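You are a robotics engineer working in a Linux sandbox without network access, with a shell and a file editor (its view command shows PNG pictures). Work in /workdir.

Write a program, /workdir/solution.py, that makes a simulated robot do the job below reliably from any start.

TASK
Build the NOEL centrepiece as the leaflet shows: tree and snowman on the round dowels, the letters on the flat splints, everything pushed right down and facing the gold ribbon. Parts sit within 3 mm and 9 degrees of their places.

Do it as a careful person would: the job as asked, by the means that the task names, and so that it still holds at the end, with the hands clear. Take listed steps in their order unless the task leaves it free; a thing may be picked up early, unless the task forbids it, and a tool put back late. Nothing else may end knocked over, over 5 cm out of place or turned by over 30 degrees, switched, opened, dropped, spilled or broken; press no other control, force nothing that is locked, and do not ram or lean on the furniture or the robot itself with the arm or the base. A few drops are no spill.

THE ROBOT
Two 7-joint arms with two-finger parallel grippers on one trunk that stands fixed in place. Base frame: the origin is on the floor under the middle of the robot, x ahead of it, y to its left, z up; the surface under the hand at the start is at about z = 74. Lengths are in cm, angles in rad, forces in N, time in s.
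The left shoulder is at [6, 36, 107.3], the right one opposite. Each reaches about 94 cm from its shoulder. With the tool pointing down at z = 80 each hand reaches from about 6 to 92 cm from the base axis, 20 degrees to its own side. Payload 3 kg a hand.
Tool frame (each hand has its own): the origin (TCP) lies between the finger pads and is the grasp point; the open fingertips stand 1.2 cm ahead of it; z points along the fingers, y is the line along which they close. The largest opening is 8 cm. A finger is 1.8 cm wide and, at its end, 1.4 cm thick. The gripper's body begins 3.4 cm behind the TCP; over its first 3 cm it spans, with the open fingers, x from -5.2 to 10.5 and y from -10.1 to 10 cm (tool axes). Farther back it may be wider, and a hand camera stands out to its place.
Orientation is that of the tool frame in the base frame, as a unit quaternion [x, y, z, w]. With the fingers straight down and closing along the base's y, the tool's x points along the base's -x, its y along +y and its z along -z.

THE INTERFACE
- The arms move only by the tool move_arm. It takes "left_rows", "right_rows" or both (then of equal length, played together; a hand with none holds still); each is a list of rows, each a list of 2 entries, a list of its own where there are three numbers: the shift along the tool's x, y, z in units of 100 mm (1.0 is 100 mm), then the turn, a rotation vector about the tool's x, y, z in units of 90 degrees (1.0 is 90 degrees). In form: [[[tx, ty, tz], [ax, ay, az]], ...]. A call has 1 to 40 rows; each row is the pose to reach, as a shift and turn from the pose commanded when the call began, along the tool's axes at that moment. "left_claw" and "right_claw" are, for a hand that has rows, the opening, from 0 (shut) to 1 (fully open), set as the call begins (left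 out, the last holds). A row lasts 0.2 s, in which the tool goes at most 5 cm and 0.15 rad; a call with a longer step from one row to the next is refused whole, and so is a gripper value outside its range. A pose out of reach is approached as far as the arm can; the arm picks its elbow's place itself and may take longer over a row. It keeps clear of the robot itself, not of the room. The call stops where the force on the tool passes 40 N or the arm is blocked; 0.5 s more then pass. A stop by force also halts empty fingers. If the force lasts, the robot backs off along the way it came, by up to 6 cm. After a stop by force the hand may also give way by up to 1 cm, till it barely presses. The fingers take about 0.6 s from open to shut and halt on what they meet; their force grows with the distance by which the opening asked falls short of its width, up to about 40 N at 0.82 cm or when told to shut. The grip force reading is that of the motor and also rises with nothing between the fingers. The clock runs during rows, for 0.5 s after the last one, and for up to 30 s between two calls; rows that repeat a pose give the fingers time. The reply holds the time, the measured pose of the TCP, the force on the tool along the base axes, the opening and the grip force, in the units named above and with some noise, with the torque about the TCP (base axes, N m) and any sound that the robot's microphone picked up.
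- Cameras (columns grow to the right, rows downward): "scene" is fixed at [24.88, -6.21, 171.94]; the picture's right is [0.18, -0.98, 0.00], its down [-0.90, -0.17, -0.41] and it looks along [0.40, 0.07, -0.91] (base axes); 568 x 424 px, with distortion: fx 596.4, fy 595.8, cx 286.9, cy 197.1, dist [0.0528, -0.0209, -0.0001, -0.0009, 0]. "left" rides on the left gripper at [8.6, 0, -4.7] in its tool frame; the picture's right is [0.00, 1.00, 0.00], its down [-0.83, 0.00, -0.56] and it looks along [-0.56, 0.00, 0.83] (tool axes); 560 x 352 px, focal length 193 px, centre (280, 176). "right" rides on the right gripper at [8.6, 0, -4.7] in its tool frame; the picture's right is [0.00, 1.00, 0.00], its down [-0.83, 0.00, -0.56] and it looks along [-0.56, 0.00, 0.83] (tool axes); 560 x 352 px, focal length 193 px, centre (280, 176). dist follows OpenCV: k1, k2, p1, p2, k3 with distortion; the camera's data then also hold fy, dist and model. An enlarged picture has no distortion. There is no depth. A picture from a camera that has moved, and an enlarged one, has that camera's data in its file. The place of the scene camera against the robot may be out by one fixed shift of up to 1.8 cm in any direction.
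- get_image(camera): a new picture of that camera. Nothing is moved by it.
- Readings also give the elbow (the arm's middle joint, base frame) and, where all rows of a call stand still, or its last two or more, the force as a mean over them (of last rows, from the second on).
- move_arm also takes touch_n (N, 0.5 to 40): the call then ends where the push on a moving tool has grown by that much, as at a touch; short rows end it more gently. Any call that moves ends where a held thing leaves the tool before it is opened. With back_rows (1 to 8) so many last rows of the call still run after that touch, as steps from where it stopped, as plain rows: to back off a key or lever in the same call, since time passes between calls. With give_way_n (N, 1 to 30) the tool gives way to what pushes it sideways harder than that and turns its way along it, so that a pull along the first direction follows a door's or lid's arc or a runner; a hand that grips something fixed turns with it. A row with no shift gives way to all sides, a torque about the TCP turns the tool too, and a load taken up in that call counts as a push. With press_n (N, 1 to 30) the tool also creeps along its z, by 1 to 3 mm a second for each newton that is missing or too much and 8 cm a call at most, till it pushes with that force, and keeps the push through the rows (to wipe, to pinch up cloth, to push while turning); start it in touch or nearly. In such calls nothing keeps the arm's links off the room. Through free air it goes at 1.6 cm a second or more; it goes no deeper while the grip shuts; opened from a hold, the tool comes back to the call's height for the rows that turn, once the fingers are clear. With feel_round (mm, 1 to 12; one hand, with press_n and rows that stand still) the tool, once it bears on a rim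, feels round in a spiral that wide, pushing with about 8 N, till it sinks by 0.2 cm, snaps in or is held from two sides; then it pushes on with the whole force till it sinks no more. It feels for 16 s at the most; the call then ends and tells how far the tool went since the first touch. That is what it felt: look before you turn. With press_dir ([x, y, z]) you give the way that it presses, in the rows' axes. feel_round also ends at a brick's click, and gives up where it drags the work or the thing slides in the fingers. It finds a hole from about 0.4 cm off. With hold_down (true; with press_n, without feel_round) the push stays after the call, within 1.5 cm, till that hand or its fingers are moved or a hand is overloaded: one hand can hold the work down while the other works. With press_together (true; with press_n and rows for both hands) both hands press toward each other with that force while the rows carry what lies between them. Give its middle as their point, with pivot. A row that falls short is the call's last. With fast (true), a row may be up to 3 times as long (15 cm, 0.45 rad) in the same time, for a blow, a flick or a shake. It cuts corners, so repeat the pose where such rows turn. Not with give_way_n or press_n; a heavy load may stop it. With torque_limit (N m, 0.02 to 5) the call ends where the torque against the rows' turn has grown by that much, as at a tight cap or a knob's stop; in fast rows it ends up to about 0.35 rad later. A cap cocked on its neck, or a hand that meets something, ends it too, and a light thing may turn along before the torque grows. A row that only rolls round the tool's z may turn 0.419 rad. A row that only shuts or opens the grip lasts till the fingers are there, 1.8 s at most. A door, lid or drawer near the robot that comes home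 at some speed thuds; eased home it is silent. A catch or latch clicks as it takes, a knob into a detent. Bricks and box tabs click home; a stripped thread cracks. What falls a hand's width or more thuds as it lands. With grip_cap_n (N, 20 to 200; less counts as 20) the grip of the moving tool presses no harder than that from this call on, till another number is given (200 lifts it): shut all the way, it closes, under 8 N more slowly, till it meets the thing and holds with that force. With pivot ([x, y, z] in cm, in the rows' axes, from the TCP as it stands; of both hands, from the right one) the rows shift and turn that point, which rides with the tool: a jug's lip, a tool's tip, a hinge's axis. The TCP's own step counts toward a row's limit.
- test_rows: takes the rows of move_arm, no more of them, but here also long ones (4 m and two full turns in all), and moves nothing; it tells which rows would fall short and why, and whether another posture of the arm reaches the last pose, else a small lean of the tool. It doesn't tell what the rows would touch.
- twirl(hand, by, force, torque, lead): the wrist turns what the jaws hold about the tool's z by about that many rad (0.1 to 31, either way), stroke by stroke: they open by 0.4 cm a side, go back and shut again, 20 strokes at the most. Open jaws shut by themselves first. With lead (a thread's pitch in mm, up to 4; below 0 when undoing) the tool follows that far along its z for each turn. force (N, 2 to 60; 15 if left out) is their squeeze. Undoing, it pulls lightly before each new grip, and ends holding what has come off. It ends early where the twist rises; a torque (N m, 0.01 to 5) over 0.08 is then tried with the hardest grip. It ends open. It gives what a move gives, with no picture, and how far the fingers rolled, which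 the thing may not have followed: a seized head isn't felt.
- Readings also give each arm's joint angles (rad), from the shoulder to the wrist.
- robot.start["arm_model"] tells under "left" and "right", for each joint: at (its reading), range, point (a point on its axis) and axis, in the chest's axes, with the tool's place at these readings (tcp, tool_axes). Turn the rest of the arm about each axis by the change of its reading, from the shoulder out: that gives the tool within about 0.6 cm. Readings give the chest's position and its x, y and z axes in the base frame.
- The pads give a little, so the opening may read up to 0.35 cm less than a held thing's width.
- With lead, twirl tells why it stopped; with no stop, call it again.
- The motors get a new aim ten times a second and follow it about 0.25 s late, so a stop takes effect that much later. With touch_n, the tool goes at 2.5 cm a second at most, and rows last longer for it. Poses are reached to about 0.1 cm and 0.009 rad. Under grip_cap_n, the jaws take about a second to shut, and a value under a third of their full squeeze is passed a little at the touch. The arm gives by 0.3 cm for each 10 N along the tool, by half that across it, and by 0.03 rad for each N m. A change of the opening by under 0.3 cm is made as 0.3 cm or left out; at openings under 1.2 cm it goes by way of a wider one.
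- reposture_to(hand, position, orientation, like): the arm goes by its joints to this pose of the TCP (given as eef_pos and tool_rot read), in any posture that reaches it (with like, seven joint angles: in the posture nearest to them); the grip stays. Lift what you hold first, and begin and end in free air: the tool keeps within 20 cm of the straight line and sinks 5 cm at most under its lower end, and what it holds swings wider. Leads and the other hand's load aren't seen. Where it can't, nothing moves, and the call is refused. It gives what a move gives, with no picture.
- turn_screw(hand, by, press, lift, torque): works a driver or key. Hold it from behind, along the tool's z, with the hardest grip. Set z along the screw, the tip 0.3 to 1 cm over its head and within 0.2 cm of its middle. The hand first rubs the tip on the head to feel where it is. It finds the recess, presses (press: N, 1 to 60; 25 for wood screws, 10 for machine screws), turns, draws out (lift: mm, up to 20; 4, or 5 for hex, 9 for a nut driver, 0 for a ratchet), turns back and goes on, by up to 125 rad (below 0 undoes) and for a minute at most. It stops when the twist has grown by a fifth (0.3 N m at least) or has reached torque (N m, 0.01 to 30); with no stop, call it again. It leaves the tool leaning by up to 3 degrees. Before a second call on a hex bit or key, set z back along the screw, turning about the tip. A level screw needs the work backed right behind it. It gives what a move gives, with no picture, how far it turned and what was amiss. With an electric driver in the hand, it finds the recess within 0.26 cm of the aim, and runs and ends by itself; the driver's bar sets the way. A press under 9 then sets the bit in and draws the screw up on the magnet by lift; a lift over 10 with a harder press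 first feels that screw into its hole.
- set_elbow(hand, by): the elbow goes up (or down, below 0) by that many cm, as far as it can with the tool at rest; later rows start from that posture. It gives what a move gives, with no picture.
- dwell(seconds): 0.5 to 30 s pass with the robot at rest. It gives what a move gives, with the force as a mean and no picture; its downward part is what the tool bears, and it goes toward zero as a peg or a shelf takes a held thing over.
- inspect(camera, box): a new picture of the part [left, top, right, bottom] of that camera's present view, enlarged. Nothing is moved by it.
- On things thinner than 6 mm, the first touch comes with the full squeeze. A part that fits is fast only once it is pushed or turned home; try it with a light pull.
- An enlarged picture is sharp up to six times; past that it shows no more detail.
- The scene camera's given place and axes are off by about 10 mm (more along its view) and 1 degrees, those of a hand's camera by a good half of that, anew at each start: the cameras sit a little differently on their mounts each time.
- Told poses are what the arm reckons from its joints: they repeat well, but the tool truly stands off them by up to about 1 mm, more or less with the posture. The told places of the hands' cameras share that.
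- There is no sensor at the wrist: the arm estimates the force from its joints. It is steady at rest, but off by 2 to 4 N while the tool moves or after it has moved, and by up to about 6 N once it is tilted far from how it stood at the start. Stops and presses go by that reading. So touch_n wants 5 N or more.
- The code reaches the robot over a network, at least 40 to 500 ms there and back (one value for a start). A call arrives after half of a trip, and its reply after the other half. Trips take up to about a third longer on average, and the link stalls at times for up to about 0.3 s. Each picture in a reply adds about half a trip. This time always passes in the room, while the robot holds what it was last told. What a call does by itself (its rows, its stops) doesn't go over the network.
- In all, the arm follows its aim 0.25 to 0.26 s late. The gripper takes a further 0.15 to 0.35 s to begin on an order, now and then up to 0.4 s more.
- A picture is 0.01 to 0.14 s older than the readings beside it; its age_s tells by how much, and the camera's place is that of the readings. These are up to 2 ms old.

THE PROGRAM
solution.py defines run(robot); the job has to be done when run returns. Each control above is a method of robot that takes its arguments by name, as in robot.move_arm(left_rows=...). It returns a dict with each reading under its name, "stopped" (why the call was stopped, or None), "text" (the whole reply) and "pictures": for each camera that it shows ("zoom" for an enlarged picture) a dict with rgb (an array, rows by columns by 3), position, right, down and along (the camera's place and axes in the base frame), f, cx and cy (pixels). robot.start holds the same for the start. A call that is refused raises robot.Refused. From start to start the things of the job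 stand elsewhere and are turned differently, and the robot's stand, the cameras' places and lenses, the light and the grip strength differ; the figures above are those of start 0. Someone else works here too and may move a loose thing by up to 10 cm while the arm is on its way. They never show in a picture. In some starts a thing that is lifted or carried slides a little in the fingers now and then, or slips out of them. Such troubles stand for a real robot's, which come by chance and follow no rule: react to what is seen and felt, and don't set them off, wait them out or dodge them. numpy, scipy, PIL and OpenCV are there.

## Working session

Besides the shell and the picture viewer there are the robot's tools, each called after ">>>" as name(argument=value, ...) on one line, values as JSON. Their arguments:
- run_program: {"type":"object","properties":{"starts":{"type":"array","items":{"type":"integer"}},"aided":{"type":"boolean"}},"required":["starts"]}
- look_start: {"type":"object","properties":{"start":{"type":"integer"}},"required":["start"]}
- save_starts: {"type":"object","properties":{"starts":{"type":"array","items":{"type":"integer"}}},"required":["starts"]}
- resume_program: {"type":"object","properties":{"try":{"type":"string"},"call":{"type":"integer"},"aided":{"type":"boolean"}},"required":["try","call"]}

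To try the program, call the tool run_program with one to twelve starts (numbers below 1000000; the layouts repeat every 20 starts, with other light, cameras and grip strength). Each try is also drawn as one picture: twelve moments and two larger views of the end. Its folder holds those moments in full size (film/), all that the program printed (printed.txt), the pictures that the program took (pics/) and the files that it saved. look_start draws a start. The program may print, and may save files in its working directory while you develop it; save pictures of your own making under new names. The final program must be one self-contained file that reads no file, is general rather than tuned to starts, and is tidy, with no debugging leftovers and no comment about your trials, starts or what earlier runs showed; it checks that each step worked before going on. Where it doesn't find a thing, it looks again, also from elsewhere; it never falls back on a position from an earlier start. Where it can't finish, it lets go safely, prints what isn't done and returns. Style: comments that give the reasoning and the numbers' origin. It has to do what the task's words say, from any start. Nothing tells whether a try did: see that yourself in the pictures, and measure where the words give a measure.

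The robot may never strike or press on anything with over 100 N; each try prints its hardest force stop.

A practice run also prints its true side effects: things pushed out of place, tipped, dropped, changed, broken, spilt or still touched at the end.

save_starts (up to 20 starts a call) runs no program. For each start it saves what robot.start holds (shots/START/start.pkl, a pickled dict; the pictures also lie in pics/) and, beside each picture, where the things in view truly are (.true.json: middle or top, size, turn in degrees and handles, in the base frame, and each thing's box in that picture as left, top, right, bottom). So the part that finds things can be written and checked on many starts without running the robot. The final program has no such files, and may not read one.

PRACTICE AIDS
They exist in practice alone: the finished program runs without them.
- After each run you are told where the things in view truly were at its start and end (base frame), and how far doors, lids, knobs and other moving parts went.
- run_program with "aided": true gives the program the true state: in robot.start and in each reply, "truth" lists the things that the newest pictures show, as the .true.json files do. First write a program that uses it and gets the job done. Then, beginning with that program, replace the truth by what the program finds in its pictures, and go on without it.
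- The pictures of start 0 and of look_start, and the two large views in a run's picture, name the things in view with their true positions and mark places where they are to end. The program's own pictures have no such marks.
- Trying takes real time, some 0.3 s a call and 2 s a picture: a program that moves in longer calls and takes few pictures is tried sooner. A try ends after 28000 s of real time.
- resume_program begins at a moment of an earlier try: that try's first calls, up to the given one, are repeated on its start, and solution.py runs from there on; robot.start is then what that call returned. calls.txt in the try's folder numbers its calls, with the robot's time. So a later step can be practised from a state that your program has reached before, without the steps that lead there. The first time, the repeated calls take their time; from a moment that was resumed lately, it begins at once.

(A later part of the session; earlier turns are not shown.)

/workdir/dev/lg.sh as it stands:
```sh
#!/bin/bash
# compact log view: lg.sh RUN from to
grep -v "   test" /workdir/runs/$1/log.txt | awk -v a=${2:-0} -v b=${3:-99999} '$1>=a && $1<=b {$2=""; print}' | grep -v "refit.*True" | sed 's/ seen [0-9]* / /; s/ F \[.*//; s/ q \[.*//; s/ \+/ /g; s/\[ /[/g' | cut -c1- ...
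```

```bash
cd /workdir; awk '$1>=608 && $1<=624' runs/037_start21/log.txt | cut -c1-250; grep -A8 "BUILD 1[12]" runs/037_start25/log.txt | grep "PICK\|test\|BUILD\|MISH" | cut -c1-250;  grep -h "PICK.*splint" runs/037*/log.txt | cut -c12-200 | sed 's/open.*from/from/'; cat dev/evalplan.py
```

```text
 608   736   examine the hat (array([ 0.  ,  0.06, -0.09]), 'yaw 0.3 tilt 0.8') [102] sc 0.91 seen 52
 608   736 == BUILD 10 the O's splint
 611   740    test right row 6: the arm would meet the other arm; short by 1.1 cm and 0.017 rad; another posture of the arm reaches the
 612   740 PICK the O's splint right cost 2.04 w 0.3 open 1.7 at [0. 0. 3.] from [34.3 36.8 76.4] yaw 90 to [37.2  7.6 75.5] yaw 90 lean [24.  0.] rise 0.58 q [-0.66 -0.85  0.32  2.64  0.25  1.33 -0.51]
 615   746    refit the O's splint True [103] sc 0.83 seen 6 d [-0.03  0.21  0.01] r [-0.2  0.4  0.1] n1
 615   746   MISHAP pick the grip has no room
 615   746   MISHAP pick the grip has no room
 620   761    untwist right [-0.09 -0.81 -0.14  2.65 -0.11  1.3  -0.16]
 621   761    test right row 6: the arm would meet the other arm; short by 1.8 cm and 0.035 rad; another posture of the arm reaches the
 621   761   MISHAP next_step there is no room for a grip
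 624   763    test right row 6: the arm would meet the other arm; short by 1.8 cm and 0.035 rad; another posture of the arm reaches the
 624   763   MISHAP next_step there is no room for a grip
 771   969 == BUILD 11 the N's splint
 774   974 PICK the N's splint left cost 2.70 w 0.3 open 1.7 at [0. 0. 3.] from [34.2 26.6 76.4] yaw 90 to [37.1 10.6 75.5] yaw -90 lean [-24.  -0.] rise 0.48 q [-0.79 -0.88  0.42  2.63  0.33  1.35 -0.59]
 815  1029 == BUILD 12 the E's splint
 817  1033   MISHAP next_step there is no room for a grip
 819  1036   MISHAP next_step there is no room for a grip
 821  1039   MISHAP next_step there is no room for a grip
 823  1042   MISHAP next_step there is no room for a grip
 825  1044   MISHAP next_step there is no room for a grip
 827  1047   MISHAP next_step there is no room for a grip
 829  1050 END cpu 123 real 804 MB 292 {'move_arm': (315, 306), 'get_image': (16, 6), 'test_rows': (103, 26), 'inspect': (225, 83), 'dwell': (170, 81)}
PICK the O's splint right cost 2.04 w 0.3 from [34.3 36.8 76.4] yaw 90 to [37.2  7.6 75.5] yaw 90 lean [24.  0.] rise 0.58 q [-0.66 -0.85  0.32  2.64  0.25  1.33 -0.5
PICK the O's splint right cost 1.19 w 0.3 from [34.2 24.  76.4] yaw 90 to [37.1  2.6 75.5] yaw 90 lean [12.  0.] rise 0.35 q [ 0.27 -0.17  0.36  2.6   0.09  0.7   0.5
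PICK the N's splint left cost 2.70 w 0.3 from [34.2 26.6 76.4] yaw 90 to [37.1 10.6 75.5] yaw -90 lean [-24.  -0.] rise 0.48 q [-0.79 -0.88  0.42  2.63  0.33  1.35 -0
PICK the O's splint right cost 1.30 w 0.3 from [39.2 14.  76.3] yaw 90 to [42.2 -7.5 75.5] yaw 90 lean [12. -0.] rise 0.35 q [ 0.09 -0.18  0.27  2.62  0.07  0.7   0.3
PICK the N's splint left cost 1.33 w 0.3 from [39.3 16.6 76.3] yaw -90 to [42.2  0.6 75.5] yaw -90 lean [-24.   0.] rise 0.48 q [ 0.1  -0.84 -0.29  2.64 -0.23  1.32 -
PICK the E's splint left cost 1.49 w 0.3 from [39.3 19.2 76.3] yaw -90 to [ 42.2 -13.5  75.5] yaw -90 lean [-24.   0.] rise 0.58 q [ 1.    0.28 -0.13  2.33  0.07  0.5
PICK the L's splint left cost 2.22 w 0.8 from [39.3 21.8 76.3] yaw -179 to [ 42.2 -19.2  75.5] yaw -0 lean [ -0. -24.] rise 0.48 q [ 1.13  0.55 -0.13  1.9   0.1   0.7
PICK the O's splint left cost 1.02 w 0.3 from [44.3 36.8 76.4] yaw -90 to [47.2  7.6 75.5] yaw -90 lean [12. -0.] rise 0.35 q [-0.2  -0.8  -0.04  2.64 -0.04  1.3  -0.
PICK the N's splint left cost 1.48 w 0.3 from [44.3 34.2 76.4] yaw 90 to [47.2 15.7 75.5] yaw -90 lean [-24.   0.] rise 0.48 q [ 0.44  0.26  0.25  2.38 -0.13  0.52  0
PICK the E's splint left cost 1.61 w 0.3 from [44.3 31.6 76.4] yaw -90 to [47.2  1.6 75.5] yaw -90 lean [-24.   0.] rise 0.58 q [-1.   -0.97  0.57  2.62  0.46  1.43 -
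PICK the L's splint left cost 2.18 w 0.8 from [44.3 29.  76.4] yaw -180 to [47.2 -4.1 75.5] yaw -0 lean [ -0. -24.] rise 0.48 q [ 0.35  0.37  0.42  2.23 -0.28  0.58  
PICK the O's splint left cost 1.03 w 0.3 from [44.3 29.1 76.4] yaw -90 to [47.2  7.6 75.6] yaw -90 lean [12. -0.] rise 0.35 q [-0.31 -0.79  0.04  2.64  0.03  1.29 -0.
PICK the N's splint left cost 1.35 w 0.3 from [44.3 31.7 76.4] yaw -90 to [47.2 15.7 75.6] yaw -90 lean [-24.   0.] rise 0.48 q [ 0.34  0.27  0.34  2.38 -0.18  0.51  
PICK the E's splint left cost 1.42 w 0.3 from [44.3 34.3 76.4] yaw -90 to [47.2  1.6 75.6] yaw -90 lean [-24.   0.] rise 0.58 q [-1.   -0.98  0.56  2.63  0.47  1.42 -
PICK the L's splint left cost 2.18 w 0.8 from [44.3 36.9 76.4] yaw -180 to [47.2 -4.1 75.6] yaw -0 lean [ -0. -24.] rise 0.48 q [ 0.34  0.38  0.43  2.23 -0.28  0.59  
PICK the O's splint left cost 1.10 w 0.3 from [44.3 26.9 76.3] yaw -89 to [47.3 -2.4 75.5] yaw -90 lean [12. -0.] rise 0.35 q [ 0.35 -0.91 -0.47  2.63 -0.38  1.38  0.
PICK the N's splint left cost 1.38 w 0.3 from [44.3 24.3 76.4] yaw -90 to [47.3  5.7 75.5] yaw -90 lean [-24.   0.] rise 0.48 q [ 1.41  0.48 -0.57  2.12  0.42  0.65  
PICK the E's splint left cost 1.48 w 0.3 from [44.3 21.7 76.4] yaw -90 to [47.3 -8.4 75.5] yaw -90 lean [-24.   0.] rise 0.58 q [ 0.99  0.29 -0.25  2.34  0.14  0.53  
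PICK the L's splint left cost 2.13 w 0.8 from [44.3 19.1 76.3] yaw 1 to [ 47.3 -14.1  75.5] yaw -0 lean [ -0. -24.] rise 0.48 q [ 1.06  0.52 -0.17  1.94  0.12  0.69  
import sys,time; sys.path.insert(0,'/workdir/dev')
from evalsearch import *
import os
class R:
    start={n+k:v for n in('left','right') for k,v in (('_tool_rot',[0,1,0,0]),('_eef_pos',[50,0,100]),('_contact_force',[0,0,0]),('_gripper_width',8),('_grasp_force',0),('_joint angles',[0]*7))}
arms=[]; arms+=[Arm(R,'left',arms),Arm(R,'right',arms)]
def bench_of(s):
    D,views=survey_views(s); b=Bench(D['cal']['left']['plinth']); f=f'/tmp/bench{s}.pkl'
    if os.path.exists(f):
        for t,p in zip(b.things,pickle.load(open(f,'rb'))): t.pose=p
    else:
        t0=time.time(); b.find(views); print('find %.1f'%(time.time()-t0),'missing',[t.name for t in b.things if t.pose is None])
        pickle.dump([t.pose for t in b.things],open(f,'wb'))
    return b
def say(p):
    g=p.grip.tool; y,l=yaw_and_lean(p.goal@g)
    return f"{p.part.name[4:]:16s} {p.arm.name[0]} cost {p.cost:.2f} w {p.grip.width:.1f} open {p.opening:.1f} at {(g[:3,3]+.3*g[:3,2]).round(1)} put yaw {np.degrees(y):.0f} lean {np.degrees(l[:2]).round()} rise {p.rise:.2f}"
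if __name__=='__main__':
  for s in map(int,sys.argv[1:]):
    b=bench_of(s); print('start',s)
    for part in b.parts:
        t0=time.time(); P=Planner(b,arms,part).to_seat(part.pose)
        print(say(P[0]) if P else part.name+' NONE',len(P),'%.1fs'%(time.time()-t0))
        part.pose=b.seat(part)
```

```bash
cd /workdir; dev/lg.sh 037_start26 | grep -A16 "BUILD 13"; echo; dev/lg.sh 037_start25 | grep -A16 "BUILD 4"; echo; dev/lg.sh 037_start29 | grep -A45 "BUILD 0" | grep -v "hand.* n 1 z\|find: missing"
```

```text
749 == BUILD 13 the L's splint
750 PICK the L's splint left cost 2.22 w 0.8 open 2.2 at [0. 0. 3.] from [39.3 21.8 76.3] yaw -179 to [42.2 -19.2 75.5] yaw -0 lean [-0. -24.] rise 0.48
759 close 0.00 True 0.74 18.2
760 hand w 0.74 N 18.2 rel [0.06 -0. -0.05] [0. 0. 0.] [142] sc 0.96 n 1 z 78.01
763 hand w 0.74 N 17.6 rel [0.1 0.01 -0.11] [0.1 2.3 -0.4] [143] sc 0.96 n 1 z 80.94
765 STOP row 11 (left hand): the held thing left the tool [] [39.88, 12.08, 87.42] [-1.7, 1.9, 2.3]
768 sight MISHAP
768 MISHAP sight stopped in row 11 (left hand): the held thing left the tool; the commanded pose is now the measured one
768 MISHAP insert stopped in row 11 (left hand): the held thing left the tool; the commanded pose is now the measured one
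800 find: missing ["the L's splint"] found [] cpu 0
826 find: missing ["the L's splint"] found [] cpu 0
852 find: missing ["the L's splint"] found [] cpu 0
876 find: missing ["the L's splint"] found [] cpu 0
902 find: missing ["the L's splint"] found [] cpu 0
928 find: missing ["the L's splint"] found [] cpu 0
954 find: missing ["the L's splint"] found [] cpu 0
978 find: missing ["the L's splint"] found [] cpu 0

277 == BUILD 4 the small tier
280 PICK the small tier left cost 1.52 w 3.6 open 5.0 at [0. 0. 1.4] from [36.4 38.5 75.6] yaw 95 to [43.3 7.2 81.6] yaw -60 lean [-10. -6.] rise 0.00
287 STOP row 4 (left hand): the held thing left the tool [] [36.39, 38.81, 76.38] [-0.2, 1.2, 0.1]
294 close 2.75 False 2.88 5.3
295 hand w 2.88 N 5.3 rel [-0.33 0.02 -0.12] [-0.4 -3.9 0.6] [41] sc 0.93 n 1 z 76.35
301 STOP row 3 (left hand): the held thing left the tool [] [36.37, 39.02, 76.4] [0.6, 0.0, 0.4]
310 close 2.88 False 2.97 1.6
311 hand w 2.97 N 1.6 rel [-0.93 0.06 -0.1 ] [1.1 -14.1 -0.3] [43] sc 0.90 n 12 z 76.38
322 close 3.00 True 3.05 1.8
323 hand w 3.05 N 1.8 rel [-0.22 0.04 0.18] [0.8 -14.6 0.4] [45] sc 0.93 n 1 z 76.38
326 hand w 3.05 N 1.7 rel [-0.27 0.05 0.21] [1. -15.5 0.3] [46] sc 0.94 n 1 z 79.35
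328 STOP row 7 (left hand): the held thing left the tool ['heard: thud'] [37.86, 34.98, 89.73] [0.3, 0.0, -0.7]
331 sight MISHAP
331 MISHAP sight stopped in row 7 (left hand): the held thing left the tool; the commanded pose is now the measured one
331 MISHAP insert stopped in row 7 (left hand): the held thing left the tool; the commanded pose is now the measured one
357 find: missing [] found [('the small tier', [37.2, 36.7, 75.8], 0)] cpu 1
359 planned in 23

100 == BUILD 0 the tree's dowel
155 PICK the tree's dowel left cost 0.84 w 0.6 open 2.0 at [0. 0. 8.8] from [59.1 18.9 80.2] yaw -59 to [48.3 -2.8 75.5] yaw -90 lean [0. -0.] rise 0.00
164 close 0.00 True 0.55 23.6
168 hand w 0.55 N 23.0 rel [-0.03 0.01 0.05] [-0.1 0.5 0.1] [7] sc 0.87 n 46 z 87.78
174 sight [0.08 0.06 0. ]
181 hand w 0.55 N 23.3 rel [-0.07 0.01 0.02] [0.2 -2.3 0.2] [10] sc 0.96 n 3 z 86.23
181 sink 0.55 True foot [0.03 -0.53 0.07]
184 sink 0.8 True foot [0.05 -0.47 0.06]
184 let go w 0.55 23.7
194 examine the tree's dowel (array([0.12, 0.06, -0.07]), 'yaw -30.0 tilt 0.5') [12] sc 0.92 seen 37
194 == BUILD 1 the snowman's dowel
195 PICK the snowman's dowel left cost 0.97 w 0.6 open 2.0 at [0. 0. 8.8] from [59.3 15.1 80.2] yaw -60 to [48.3 -17.2 75.5] yaw -90 lean [0. -0.] rise 0.00
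204 close 0.00 True 0.55 16.9
214 sight [0.12 0.08 0. ]
221 hand w 0.55 N 17.5 rel [-0. 0.01 -0.04] [0.1 -4.1 0. ] [19] sc 0.89 n 3 z 86.30
221 sink 0.55 True foot [-0.04 -0.67 0.2 ]
224 sink 0.8 True foot [-0.07 -0.61 0.16]
224 let go w 0.55 17.3
234 examine the snowman's dowel (array([0.17, 0.09, -0.1 ]), 'yaw -30.0 tilt 0.3') [21] sc 0.92 seen 37
234 == BUILD 2 the largest tier
235 PICK the largest tier left cost 1.24 w 5.6 open 7.0 at [0. 0. 1.2] from [50.8 9. 75.7] yaw -75 to [48.3 -2.8 77.6] yaw -90 lean [0. -0.] rise 4.21
248 close 4.75 True 4.79 3.3
258 sight [0.13 0.04 -0.07] [26] sc 0.98 d [0. -0.01 -0. ] r [-0.3 -0.2 -0.2] n1
265 hand w 4.79 N 3.6 rel [-0.04 0.02 -0.06] [0.4 0.1 -0.3] [29] sc 0.82 n 3 z 87.38
265 sink 0.55 True foot [-0.04 -0.04 0.14]
266 STOP row 10 (left hand): the held thing left the tool [] [48.3, -2.77, 84.96] [0.6, 0.1, -1.6]
269 let go w 4.72 0.2
279 examine the largest tier [30] sc 0.04 seen 42
279 MISHAP examine it is not on its seat
279 MISHAP insert it is not on its seat
```

```bash
cd /workdir; dev/lg.sh 037_start32 | grep -A42 "BUILD 7" ; dev/lg.sh 037_start32 | grep -A16 "BUILD 11";  dev/lg.sh 037_start32 | grep -A16 "BUILD 14"
```

```text
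458 == BUILD 7 the body
461 PICK the body right cost 1.30 w 5.0 open 6.4 at [0. 0. 2.2] from [62.3 -8.5 77.1] yaw 1 to [53.4 -2.2 77.7] yaw -0 lean [0. -0.] rise 3.20
469 STOP row 3 (right hand): the held thing left the tool [] [62.37, -8.47, 77.33] [-0.3, -0.8, -0.5]
474 close 4.00 True 3.97 3.1
475 hand w 3.97 N 3.1 rel [-0.02 0.02 -0.04] [0.3 -11.4 0.3] [79] sc 0.39 n 76 z 77.40
478 hand w 3.99 N 4.6 rel [-0.05 0.04 0.14] [2.1 -8. 14. ] [80] sc 0.61 n 76 z 80.41
484 sight [0.19 0.1 0.02] [81] sc 0.97 d [0.14 0.03 0.05] r [0. 0.2 0. ] n1
486 hand w 3.93 N 1.9 rel [-0.1 0.06 0.44] [2.4 -10.5 27.9] [82] sc 0.61 n 76 z 93.12
488 hand w 3.93 N 1.3 rel [-0.05 0.05 0.41] [2.3 -9.8 27.4] [83] sc 0.69 n 76 z 90.74
491 hand w 3.99 N 3.5 rel [-0.03 0.05 -0.02] [2.2 -11.8 27.8] [84] sc 0.62 n 78 z 88.95
491 sink 0.55 False foot [0.08 0.02 0.49]
498 sight [0.15 0.12 0.01] [85] sc 0.98 d [-0.03 0.01 -0.01] r [-0.2 -0.1 0. ] n1
500 hand w 3.97 N 2.3 rel [-0.08 0.08 0.31] [4.5 -10.1 42.8] [86] sc 0.74 n 76 z 92.98
502 hand w 3.93 N 1.5 rel [-0.08 0.09 0.31] [5.3 -11.1 57.3] [87] sc 0.78 n 76 z 90.52
505 hand w 3.99 N 3.7 rel [-0.03 0.08 -0.1 ] [6.2 -9.6 56.9] [88] sc 0.86 n 3 z 88.85
505 sink 0.55 False foot [0.06 -0.18 0.49]
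512 sight [0.13 0.13 0.02] [89] sc 0.98 d [-0.02 0.01 0.01] r [0. -0. -0.1] n1
514 hand w 3.95 N 3.3 rel [-0.06 0.09 -0.18] [6.4 -9.1 56.5] [90] sc 0.80 n 1 z 92.89
516 hand w 3.93 N 1.2 rel [-0.06 0.09 -0.18] [6.5 -9. 56.6] [91] sc 0.80 n 1 z 90.05
519 hand w 3.93 N 1.3 rel [-0.01 0.1 -0.27] [7.3 -7.7 57.2] [92] sc 0.75 n 3 z 88.33
519 sink 0.55 True foot [-0.01 -0.04 0.14]
523 let go w 4.75 0.4
533 examine the body (array([0.12, 0.05, 0.05]), 'yaw 2.3 tilt 0.7') [93] sc 0.81 seen 41
533 == BUILD 8 the head
534 PICK the head right cost 0.84 w 3.9 open 5.3 at [0. 0. 1.7] from [51.1 -30.8 76.6] yaw 41 to [53.4 -2.2 82.2] yaw 30 lean [0. -0.] rise 0.00
542 STOP row 2 (right hand): the held thing left the tool [] [51.51, -30.65, 76.88] [0.3, -0.9, -1.0]
547 close 2.90 True 2.73 3.1
548 hand w 2.73 N 3.1 rel [-0.08 0.03 0.04] [-0. 0.5 1.7] [96] sc 0.85 n 1 z 76.93
551 hand w 2.73 N 3.3 rel [-0.1 0.03 0.04] [0.1 0.4 1.5] [97] sc 0.85 n 1 z 79.91
557 sight [0.2 0.09 0.04] [98] sc 0.96 d [0.03 -0.02 0.02] r [0.2 0.4 0. ] n1
559 hand w 2.73 N 4.3 rel [-0.05 0.02 -0. ] [0.2 0. 1.7] [99] sc 0.67 n 76 z 92.52
561 hand w 2.73 N 3.4 rel [-0.05 0.03 -0. ] [0.1 0.1 1.5] [100] sc 0.75 n 1 z 89.75
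564 hand w 2.73 N 3.7 rel [0. -0. -0.07] [-0. -0.3 1.7] [101] sc 0.69 n 78 z 88.12
564 sink 0.55 True foot [-0. -0.07 0.18]
569 let go w 3.59 2.0
579 examine the head (array([0.18, 0.15, 0.06]), 'yaw -13.3 tilt 0.7') [102] sc 0.86 seen 47
579 MISHAP examine it is turned
579 MISHAP insert it is turned
582 ADJUST the head right cost 0.94 w 3.9 open 5.3 at [0. 0. 1.7] from [53.1 -2. 84. ] yaw -13 to [53.4 -2.2 82.2] yaw -0 lean [0. -0.] rise 0.00
593 close 3.55 True 3.4 2.7
594 let go w 3.67 0.0
604 examine the head (array([0.13, 0.06, 0.05]), 'yaw 0.3 tilt 0.6') [104] sc 0.89 seen 47
604 == BUILD 9 the hat
688 == BUILD 11 the N's splint
689 PICK the N's splint left cost 1.35 w 0.3 open 1.7 at [0. 0. 3.] from [44.3 31.7 76.4] yaw -90 to [47.2 15.7 75.6] yaw -90 lean [-24. 0.] rise 0.48
698 close 0.00 True 0.23 19.9
699 hand w 0.23 N 19.9 rel [-0. 0. 0.03] [0. 0. 0.] [126] sc 0.00 n 1 z 78.10
702 hand w 0.23 N 19.8 rel [-0. 0.03 0.02] [-0.1 0.1 -0.1] [127] sc 0.94 n 1 z 81.09
708 sight [-0.02 0.08 0. ]
710 hand w 0.23 N 20.0 rel [-0. 0.02 0.03] [-0.1 0. 0.3] [128] sc 0.96 n 1 z 86.81
712 hand w 0.23 N 19.8 rel [-0. 0.02 0.01] [-0.2 0.3 0.4] [129] sc 0.86 n 46 z 82.14
715 hand w 0.23 N 19.9 rel [-0. 0. 0.03] [0. 0. 0.] [130] sc 0.99 n 1 z 80.34
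715 sink 0.55 True foot [-0.07 -0.1 -0.07]
718 hand w 0.23 N 20.0 rel [-0. 0. 0.03] [0. 0. 0.] [131] sc 0.00 n 1 z 79.32
718 sink 0.8 True foot [-0.07 -0.04 -0.01]
718 let go w 0.23 20.0
730 examine the N's splint (array([-0.05, 0.12, 0.01]), 'yaw -0.4 tilt 0.6') [132] sc 0.95 seen 9
730 == BUILD 12 the E's splint
733 PICK the E's splint left cost 1.42 w 0.3 open 1.7 at [0. 0. 3.] from [44.3 34.3 76.4] yaw -90 to [47.2 1.6 75.6] yaw -90 lean [-24. 0.] rise 0.58
742 close 0.00 True 0.23 19.7
812 == BUILD 14 the N
815 PICK the N right cost 1.67 w 5.1 open 6.5 at [0. -1.8 5. ] from [53.4 -22.8 77.9] yaw 161 to [47.2 15.7 77.7] yaw -0 lean [-0. -12.] rise 0.00
822 STOP row 2 (right hand): the held thing left the tool [] [53.4, -22.79, 80.15] [-0.2, -0.8, 1.2]
827 close 4.00 True 3.86 2.7
828 hand w 3.86 N 2.7 rel [-0.07 -0.36 0.04] [0.2 0.1 0.1] [153] sc 0.98 n 1 z 80.18
831 hand w 3.86 N 2.8 rel [-0.09 -0.36 0.05] [0.2 0.1 0. ] [154] sc 0.97 n 1 z 83.19
837 sight [0.13 0.05 0.1 ] [155] sc 0.90 d [0.19 -0.08 0.09] r [-0.1 0.3 0.4] n1
839 hand w 3.86 N 2.9 rel [-0.07 -0.36 0.05] [0.2 0.2 0.1] [156] sc 0.93 n 1 z 87.96
841 hand w 3.86 N 2.8 rel [-0.08 -0.36 0.05] [0.2 0.1 -0.1] [157] sc 0.95 n 1 z 85.47
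844 hand w 3.86 N 2.9 rel [-0.07 -0.36 -0.03] [-0.6 0.1 -0.1] [158] sc 0.93 n 3 z 83.80
844 sink 0.55 True foot [0.04 0.16 0.26]
850 hand w 4.79 N 1.1 rel [-0.22 0.01 -0.68] [2.4 0.1 -0.2] [159] sc 0.95 n 3 z 82.94
850 sink 0.8 False foot [0.04 0.23 0.73]
857 sight MISHAP [160] sc 0.01 d [0.02 -0.02 -0. ] r [-0. -0. -0.] n1
857 MISHAP sight the N's splint is not in its place
857 MISHAP insert the N's splint is not in its place
859 PUT AWAY
```

```bash
cd /workdir; wc -l dev/src/*.py; ls runs | tail -20; ls dev
```

```text
   85 dev/src/a_head.py
  142 dev/src/b_shape.py
   70 dev/src/b_yparts.py
  191 dev/src/c_view.py
   90 dev/src/c_wsearch.py
  123 dev/src/c_xplinth.py
  212 dev/src/d_arm.py
   61 dev/src/d_hand.py
  255 dev/src/e_bench.py
   81 dev/src/f_plan.py
  448 dev/src/g_job.py
 1758 total
035_start21
035_start22
035_start23
035_start25
036_start21
036_start23
036_start25
036_start26
036_start28
036_start29
036_start32
036_start33
037_start21
037_start23
037_start25
037_start26
037_start28
037_start29
037_start32
037_start33
base0.py
base1.py
build.sh
cal0.py
evalfit.py
evalfix.py
evalmem.py
evalplan.py
evalsearch.py
exp1.py
exp2.py
exp3.py
exp4.py
exp5.py
exp_base.py
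hook_ball.py
hook_foam.py
hook_let.py
hook_log.py
hook_survey.py
hook_t.py
hook_tip.py
lg.sh
lib.py
mont.py
resume.txt
shapefit.py
src
src_ctx4
src_ctx5
sub.py
```

```bash
cd /workdir/dev; cat src/a_head.py src/b_shape.py src/b_yparts.py
```

```text
"""Builds the NOEL centrepiece in the leaflet's order."""
import copy
import itertools
from collections import namedtuple

import cv2
import numpy as np
from scipy import linalg, ndimage
from scipy.optimize import least_squares
from scipy.spatial import ConvexHull, KDTree
from scipy.spatial.transform import Rotation

# ---------------------------------------------------------------- geometry
# Lengths are in cm. A pose is a 4 x 4 matrix.

EX, EY, EZ = np.eye(3)


def unit(v):
    return np.asarray(v, float) / max(np.linalg.norm(v), 1e-12)


def turn(rotvec):
    return Rotation.from_rotvec(np.asarray(rotvec, float)).as_matrix()


def rotvec_of(matrix):
    return Rotation.from_matrix(matrix[:3, :3]).as_rotvec()


def pose(place=(0, 0, 0), axes=None):
    result = np.eye(4)
    result[:3, 3] = place
    if axes is not None:
        result[:3, :3] = axes
    return result


def squared(p):
    """The pose with its axes made square again, after rounding or many products."""
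    return pose(p[:3, 3], turn(rotvec_of(p)))


def inverse(p):
    return pose(-p[:3, :3].T @ p[:3, 3], p[:3, :3].T)


def apply(p, points):
    return np.asarray(points, float) @ p[:3, :3].T + p[:3, 3]


def shifted(p, shift):
    return pose(p[:3, 3] + np.asarray(shift, float), p[:3, :3])


def at_height(p, z):
    return shifted(p, EZ * (z - p[2, 3]))


def wrap(angle):
    return (angle + np.pi) % (2 * np.pi) - np.pi


def swing(a, b):
    """The shortest turn, as a rotation vector, that takes direction a to direction b."""
    axis = np.cross(a, b)
    if np.linalg.norm(axis) < 1e-9:
        axis = np.cross(a, EX if abs(a[0]) < 0.9 else EY) * 1e-9
    return unit(axis) * np.arctan2(np.linalg.norm(axis), np.dot(a, b))


def tilt_of(p):
    """How far a part's own z leans from upright."""
    return np.arccos(np.clip(p[2, 2], -1, 1))


def yaw_of(p):
    """A part's turn about the vertical, once its lean is taken out."""
    upright = turn(swing(p[:3, 2], EZ)) @ p[:3, :3]
    return np.arctan2(upright[1, 0], upright[0, 0])


def gap(a, b):
    """The distance and the angle between two poses."""
    return np.linalg.norm(a[:3, 3] - b[:3, 3]), np.linalg.norm(rotvec_of(a[:3, :3] @ b[:3, :3].T))
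# ---------------------------------------------------------------- shapes

# Each paint is a box in log(red / green), log(blue / green) and brightness (the plinth's top is 1).
PAINTS = {
    "red": ((0.6, -0.5, 0.08), (9, 0.6, 9)),
    "green": ((-9, -9, 0.08), (-0.4, -0.2, 9)),
    "gold": ((0.0, -9, 0.12), (0.6, -0.5, 9)),
    "orange": ((0.35, -9, 0.3), (1.2, -0.2, 9)),
    "wood": ((0.05, -0.9, 0.12), (0.5, -0.15, 9)),
    "cream": ((0.0, -0.4, 0.4), (0.2, -0.08, 9)),
    "white": ((-0.12, -0.2, 0.35), (0.14, 0.12, 9)),
    "black": ((-0.12, -0.2, 0), (0.25, 0.12, 0.36)),
    "dark": ((-9, -9, 0), (9, 9, 0.55)),
}
PAINT_BOXES = np.array(list(PAINTS.values()), np.float32)


def box(low, high):
    return np.array(list(itertools.product(*zip(low, high))), float)


def lathe(profile, facets=32):
    """Corner points of a solid turned about z, from its (radius, height) pairs."""
    angles = np.arange(facets) * 2 * np.pi / facets
    return np.array([(r * np.cos(a), r * np.sin(a), z) for r, z in profile for a in angles])


def prism(outline, thickness):
    """Corner points of a plate that faces -x, from its outline as a reader sees it (right, up)."""
    return np.array([(x, -u, z) for u, z in outline for x in (-thickness / 2, thickness / 2)])


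class Convex:
    def __init__(self, corners):
        self.hull = ConvexHull(corners)
        self.corners = self.hull.points[self.hull.vertices]
        planes = np.unique(self.hull.equations.round(5), axis=0)
        self.normals, self.offsets = planes[:, :3], planes[:, 3]
        self.middle = self.corners.mean(0)
        self.radius = np.linalg.norm(corners - self.middle, axis=1).max()

    def distance(self, points):
        """How far points lie outside, below 0 for those inside; a little short round corners."""
        return (points @ self.normals.T + self.offsets).max(-1)

    def hides(self, eye, points):
        """Which points have this piece between themselves and the eye."""
        rays = points - eye
        hidden = np.sum(np.cross(rays, self.middle - eye) ** 2, 1) < self.radius ** 2 * np.sum(rays ** 2, 1)
        if hidden.any():
            slope = rays[hidden] @ self.normals.T + 1e-12
            crossing = -(self.normals @ eye + self.offsets) / slope
            enter = np.where(slope < 0, crossing, 0).max(1, initial=0)
            hidden[hidden] = enter < np.where(slope > 0, crossing, 1).min(1, initial=1)
        return hidden

    def edges(self, spacing):
        """Rows of (point, tangent, one face's normal, the other's, length) along the edges."""
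        hull, rows = self.hull, []
        for face, corner in np.argwhere(hull.neighbors > np.arange(len(hull.neighbors))[:, None]):
            first, second = hull.equations[[face, hull.neighbors[face, corner]], :3]
            if first @ second < 0.99999:
                a, b = hull.points[np.delete(hull.simplices[face], corner)]
                length = np.linalg.norm(b - a)
                count = max(round(length / spacing), 1)
                rows += [(*(a + s * (b - a)), *((b - a) / length), *first, *second, length / count)
                         for s in (np.arange(count) + 0.5) / count]
        return np.array(rows)

    def skin(self, spacing):
        """Points all over the surface."""
        points = [self.corners]
        for a, b, c in self.hull.points[self.hull.simplices]:
            count = int(np.ceil(max(np.linalg.norm([b - a, c - a, c - b], axis=1)) / spacing * 1.5))
            steps = np.array([(i, j) for i in range(count + 1) for j in range(count + 1 - i)]) / count
            points.append(a + steps @ (b - a, c - a))
        points = np.vstack(points)
        return points[np.unique(np.round(points / spacing * 1.3), axis=0, return_index=True)[1]]


class Shape:
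    """A union of painted convex pieces, with sample points on the edges that a camera can see.
    Marks are painted circles on it: (paint, middle, normal, radius). Bands are painted round its
    z axis: (paint, radius, low, high)."""

    def __init__(self, pieces, marks=(), bands=(), spacing=0.2):
        self.paint, self.marks = pieces[0][0], marks
        self.pieces = [Convex(corners) for _, corners in pieces]
        self.corners = np.vstack([piece.corners for piece in self.pieces])
        self.middle = (self.corners.min(0) + self.corners.max(0)) / 2
        self.radius = np.linalg.norm(self.corners - self.middle, axis=1).max()
        self.skin = np.vstack([piece.skin(2 * spacing) for piece in self.pieces])
        self.core = np.vstack([(piece.corners + piece.middle) / 2 for piece in self.pieces])
        rows, paints = [], []
        for (paint, _), piece in zip(pieces, self.pieces):
            edges = piece.edges(spacing)
            # An edge that lies on an earlier piece is there already, or is none. Nor is there
            # one where a later piece carries on from either face.
            for other in self.pieces[:len(rows)]:
                edges = edges[other.distance(edges[:, :3]) > 1e-3]
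            for other in self.pieces[len(rows) + 1:]:
                for a, b in ((6, 9), (9, 6)):
                    probe = edges[:, :3] + 0.02 * edges[:, a:a + 3] - 0.005 * edges[:, b:b + 3]
                    edges = edges[other.distance(probe) > 0]
            rows.append(np.c_[edges, edges[:, 6:9] + edges[:, 9:12], np.zeros(len(edges))])
            paints += [paint] * len(edges)
        for paint, middle, normal, radius in marks:
            for out in lathe([(1, 0)], 12) @ turn(swing(EZ, normal)).T:
                rows.append([[*(middle + radius * out), *np.cross(normal, out), *normal, *normal, 0.2, *out, 1]])
                paints.append(paint)
        for paint, radius, *heights in bands:
            for (z, way), out in itertools.product(zip(heights, (-EZ, EZ)), lathe([(1, 0)])):
                rows.append([[*(radius * out + EZ * z), *np.cross(EZ, out), *out, *out, 0.4, *way, 1]])
                paints.append(paint)
        rows = np.vstack(rows)
        self.points, self.tangents, self.first, self.second = np.split(rows[:, :12], 4, 1)
        self.lengths, self.outward, self.marked = rows[:, 12], rows[:, 13:16], rows[:, 16] > 0
        self.paints = np.array([list(PAINTS).index(paint) for paint in paints])
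        self.sharp = np.sum(self.first * self.second, 1) < np.cos(0.6)
        # Sight is tested just off the surface; a hole's rim lies under its chamfer.
        self.lifted = self.points + np.where(self.marked[:, None], 0.2, 0.015) * (self.first + self.second) / 2

    def distance(self, points):
        return np.min([piece.distance(points) for piece in self.pieces], 0)

    def holds(self, points):
        """Whether any of the points lies well inside: a quarter of the way to a piece's middle."""
        return any(piece.distance(points).min() < piece.distance(piece.middle) / 4 for piece in self.pieces)

    def hides(self, eye, points):
        return np.any([piece.hides(eye, points) for piece in self.pieces], 0)

    def visible(self, eye):
        """The samples that show as edges from the eye, and which of them are creases, not outline."""
        rays = eye - self.points
        rays /= np.linalg.norm(rays, axis=1)[:, None]
        first, second = np.sum(rays * self.first, 1), np.sum(rays * self.second, 1)
        crease = (first > 0.1) & (second > 0.1) & self.sharp
        shown = np.where(self.marked, first > 0.4, crease | (first * second < 0))
        index = np.flatnonzero(shown & (np.abs(np.sum(rays * self.tangents, 1)) < 0.93))
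        index = index[~self.hides(eye, self.lifted[index])]
        return index, crease[index]
# ---------------------------------------------------------------- the kit
# Sizes are as measured in close pictures of the kit. A part's frame lies in the middle of its foot, on
# its hole or slot, z up; in its place its axes are the plinth's, so its front faces -x.


def bar(left, right, low, high):
    return [(left, low), (right, low), (right, high), (left, high)]


def letter_shape(outlines):
    return Shape([("red", prism(outline, 2.0)) for outline in outlines])


def letter_o():
    corner = [(1.15 + 1.4 * np.cos(a), 1.7 + 1.4 * np.sin(a)) for a in np.radians((0, 30, 60, 90))]
    quarters = list(itertools.product((-1, 1), repeat=2))
    sides = [[(s * u, 3.1 + t * v) for u, v in [*corner, (1.05, 3.1)] for t in (-1, 1)] for s in (-1, 1)]
    ends = [bar(-1.15, 1.15, 0, 1.5), bar(-1.15, 1.15, 4.7, 6.2)]
    fillets = [[(s * u, 3.1 + t * v) for u, v in ((1.05, 1.6), (0.6, 1.6), (1.05, 1.15))] for s, t in quarters]
    return letter_shape(sides + ends + fillets)


def tier_shape(radius, top):
    return Shape([("green", lathe([(radius, 0), (radius, 0.72), (top, 1.93)]))],
                 [("dark", EZ * 1.83, EZ, 0.32), ("dark", EZ * 0.1, -EZ, 0.32)])


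def star_shape():
    tips = [((1.9, 0.85)[k % 2] * np.sin(k * np.pi / 5), 2.6 + (1.9, 0.85)[k % 2] * np.cos(k * np.pi / 5))
            for k in range(10)]
    points = [prism([(0, 2.6), tips[k - 1], tips[k], tips[k + 1]], 1.0) for k in range(0, 10, 2)]
    foot = [lathe([(1.0, 0), (1.0, 0.18), (0.7, 0.35)], 24), lathe([(0.55, 0.2), (0.55, 1.5), (0.3, 2.0)], 24)]
    return Shape([("gold", piece) for piece in points + foot])


def ball_shape(radius, height, beads, extras=()):
    """A ball with its middle at a height, cut flat at both ends and bored through; beads are
    (paint, bearing, elevation, radius)."""
    angles = np.linspace(-1, 1, 11) * np.arcsin(height / radius)
    marks = [("dark", EZ * (height + s * (height - 0.04)), s * EZ, 0.38) for s in (1, -1)]
    for paint, bearing, elevation, size in beads:
        out = turn(EZ * bearing) @ (-np.cos(elevation), 0, np.sin(elevation))
        marks.append((paint, EZ * height + out * (radius + 0.03), out, size))
    return Shape([("white", lathe([(radius * np.cos(a), height + radius * np.sin(a)) for a in angles], 24)), *extras],
                 marks)


DOWEL = Shape([("wood", lathe([(0.135, 0), (0.3, 0.35), (0.3, 10.55), (0.135, 10.9)], 16))])
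SPLINT = Shape([("wood", np.vstack([box((-0.15, -0.4, 0.25), (0.15, 0.4, 2.95)),
                                    box((-0.063, -0.24, 0), (0.063, 0.24, 3.2))]))], spacing=0.1)
TIERS = [tier_shape(*radii) for radii in ((2.8, 1.7), (2.3, 1.2), (1.8, 0.7), (1.3, 0.6))]
STAR = star_shape()
BODY = ball_shape(2.5, 2.25, [("red", 0, elevation, 0.2) for elevation in (0.45, 0.09, -0.25)])
HEAD = ball_shape(1.95, 1.75, [("black", bearing, 0.29, 0.17) for bearing in (-0.38, 0.38)],
                  [("orange", lathe([(0.27, 1.8), (0.05, 2.92)], 12) @ turn(EY * -np.pi / 2).T + EZ * 1.75)])
HAT = Shape([("black", lathe([(1.7, 0), (1.7, 0.24)])), ("red", lathe([(1.11, 0.24), (1.11, 0.73)])),
             ("black", lathe([(1.11, 0.73), (1.11, 2.1)]))], bands=[("red", 1.11, 0.25, 0.73)])
# The N's slot is under its left leg, the others' in their middles.
LETTER_N = letter_shape([bar(-0.75, 0.75, 0, 6.2), bar(2.85, 4.35, 0, 6.2),
                         [(-0.75, 6.2), (0.75, 6.2), (4.35, 0), (2.85, 0)]])
LETTER_O = letter_o()
LETTER_E = letter_shape([bar(-2.25, -0.65, 0, 6.2), bar(-0.65, 2.25, 0, 1.5), bar(-0.65, 1.75, 2.4, 3.8),
                         bar(-0.65, 2.25, 4.7, 6.2)])
LETTER_L = letter_shape([bar(-2.2, -0.6, 0, 6.2), bar(-0.6, 2.2, 0, 1.5)])

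DOWEL_RACK = Shape([("wood", box((-1.3, -3.3, 0), (1.3, 3.3, 2.4)))])
SPLINT_RACK = Shape([("wood", box((-1.3, -5.2, 0), (1.3, 5.2, 1.4)))])
# The leaflet leans back on its props; its frame lies under the middle of its lower edge.
LEAFLET = Shape([("cream", np.array([(x, y, z) for x, z in ((0, 0.4), (15.3, 26.9), (19.3, 0), (0.7, 0))
                                     for y in (-21, 21)]))], spacing=0.8)
```

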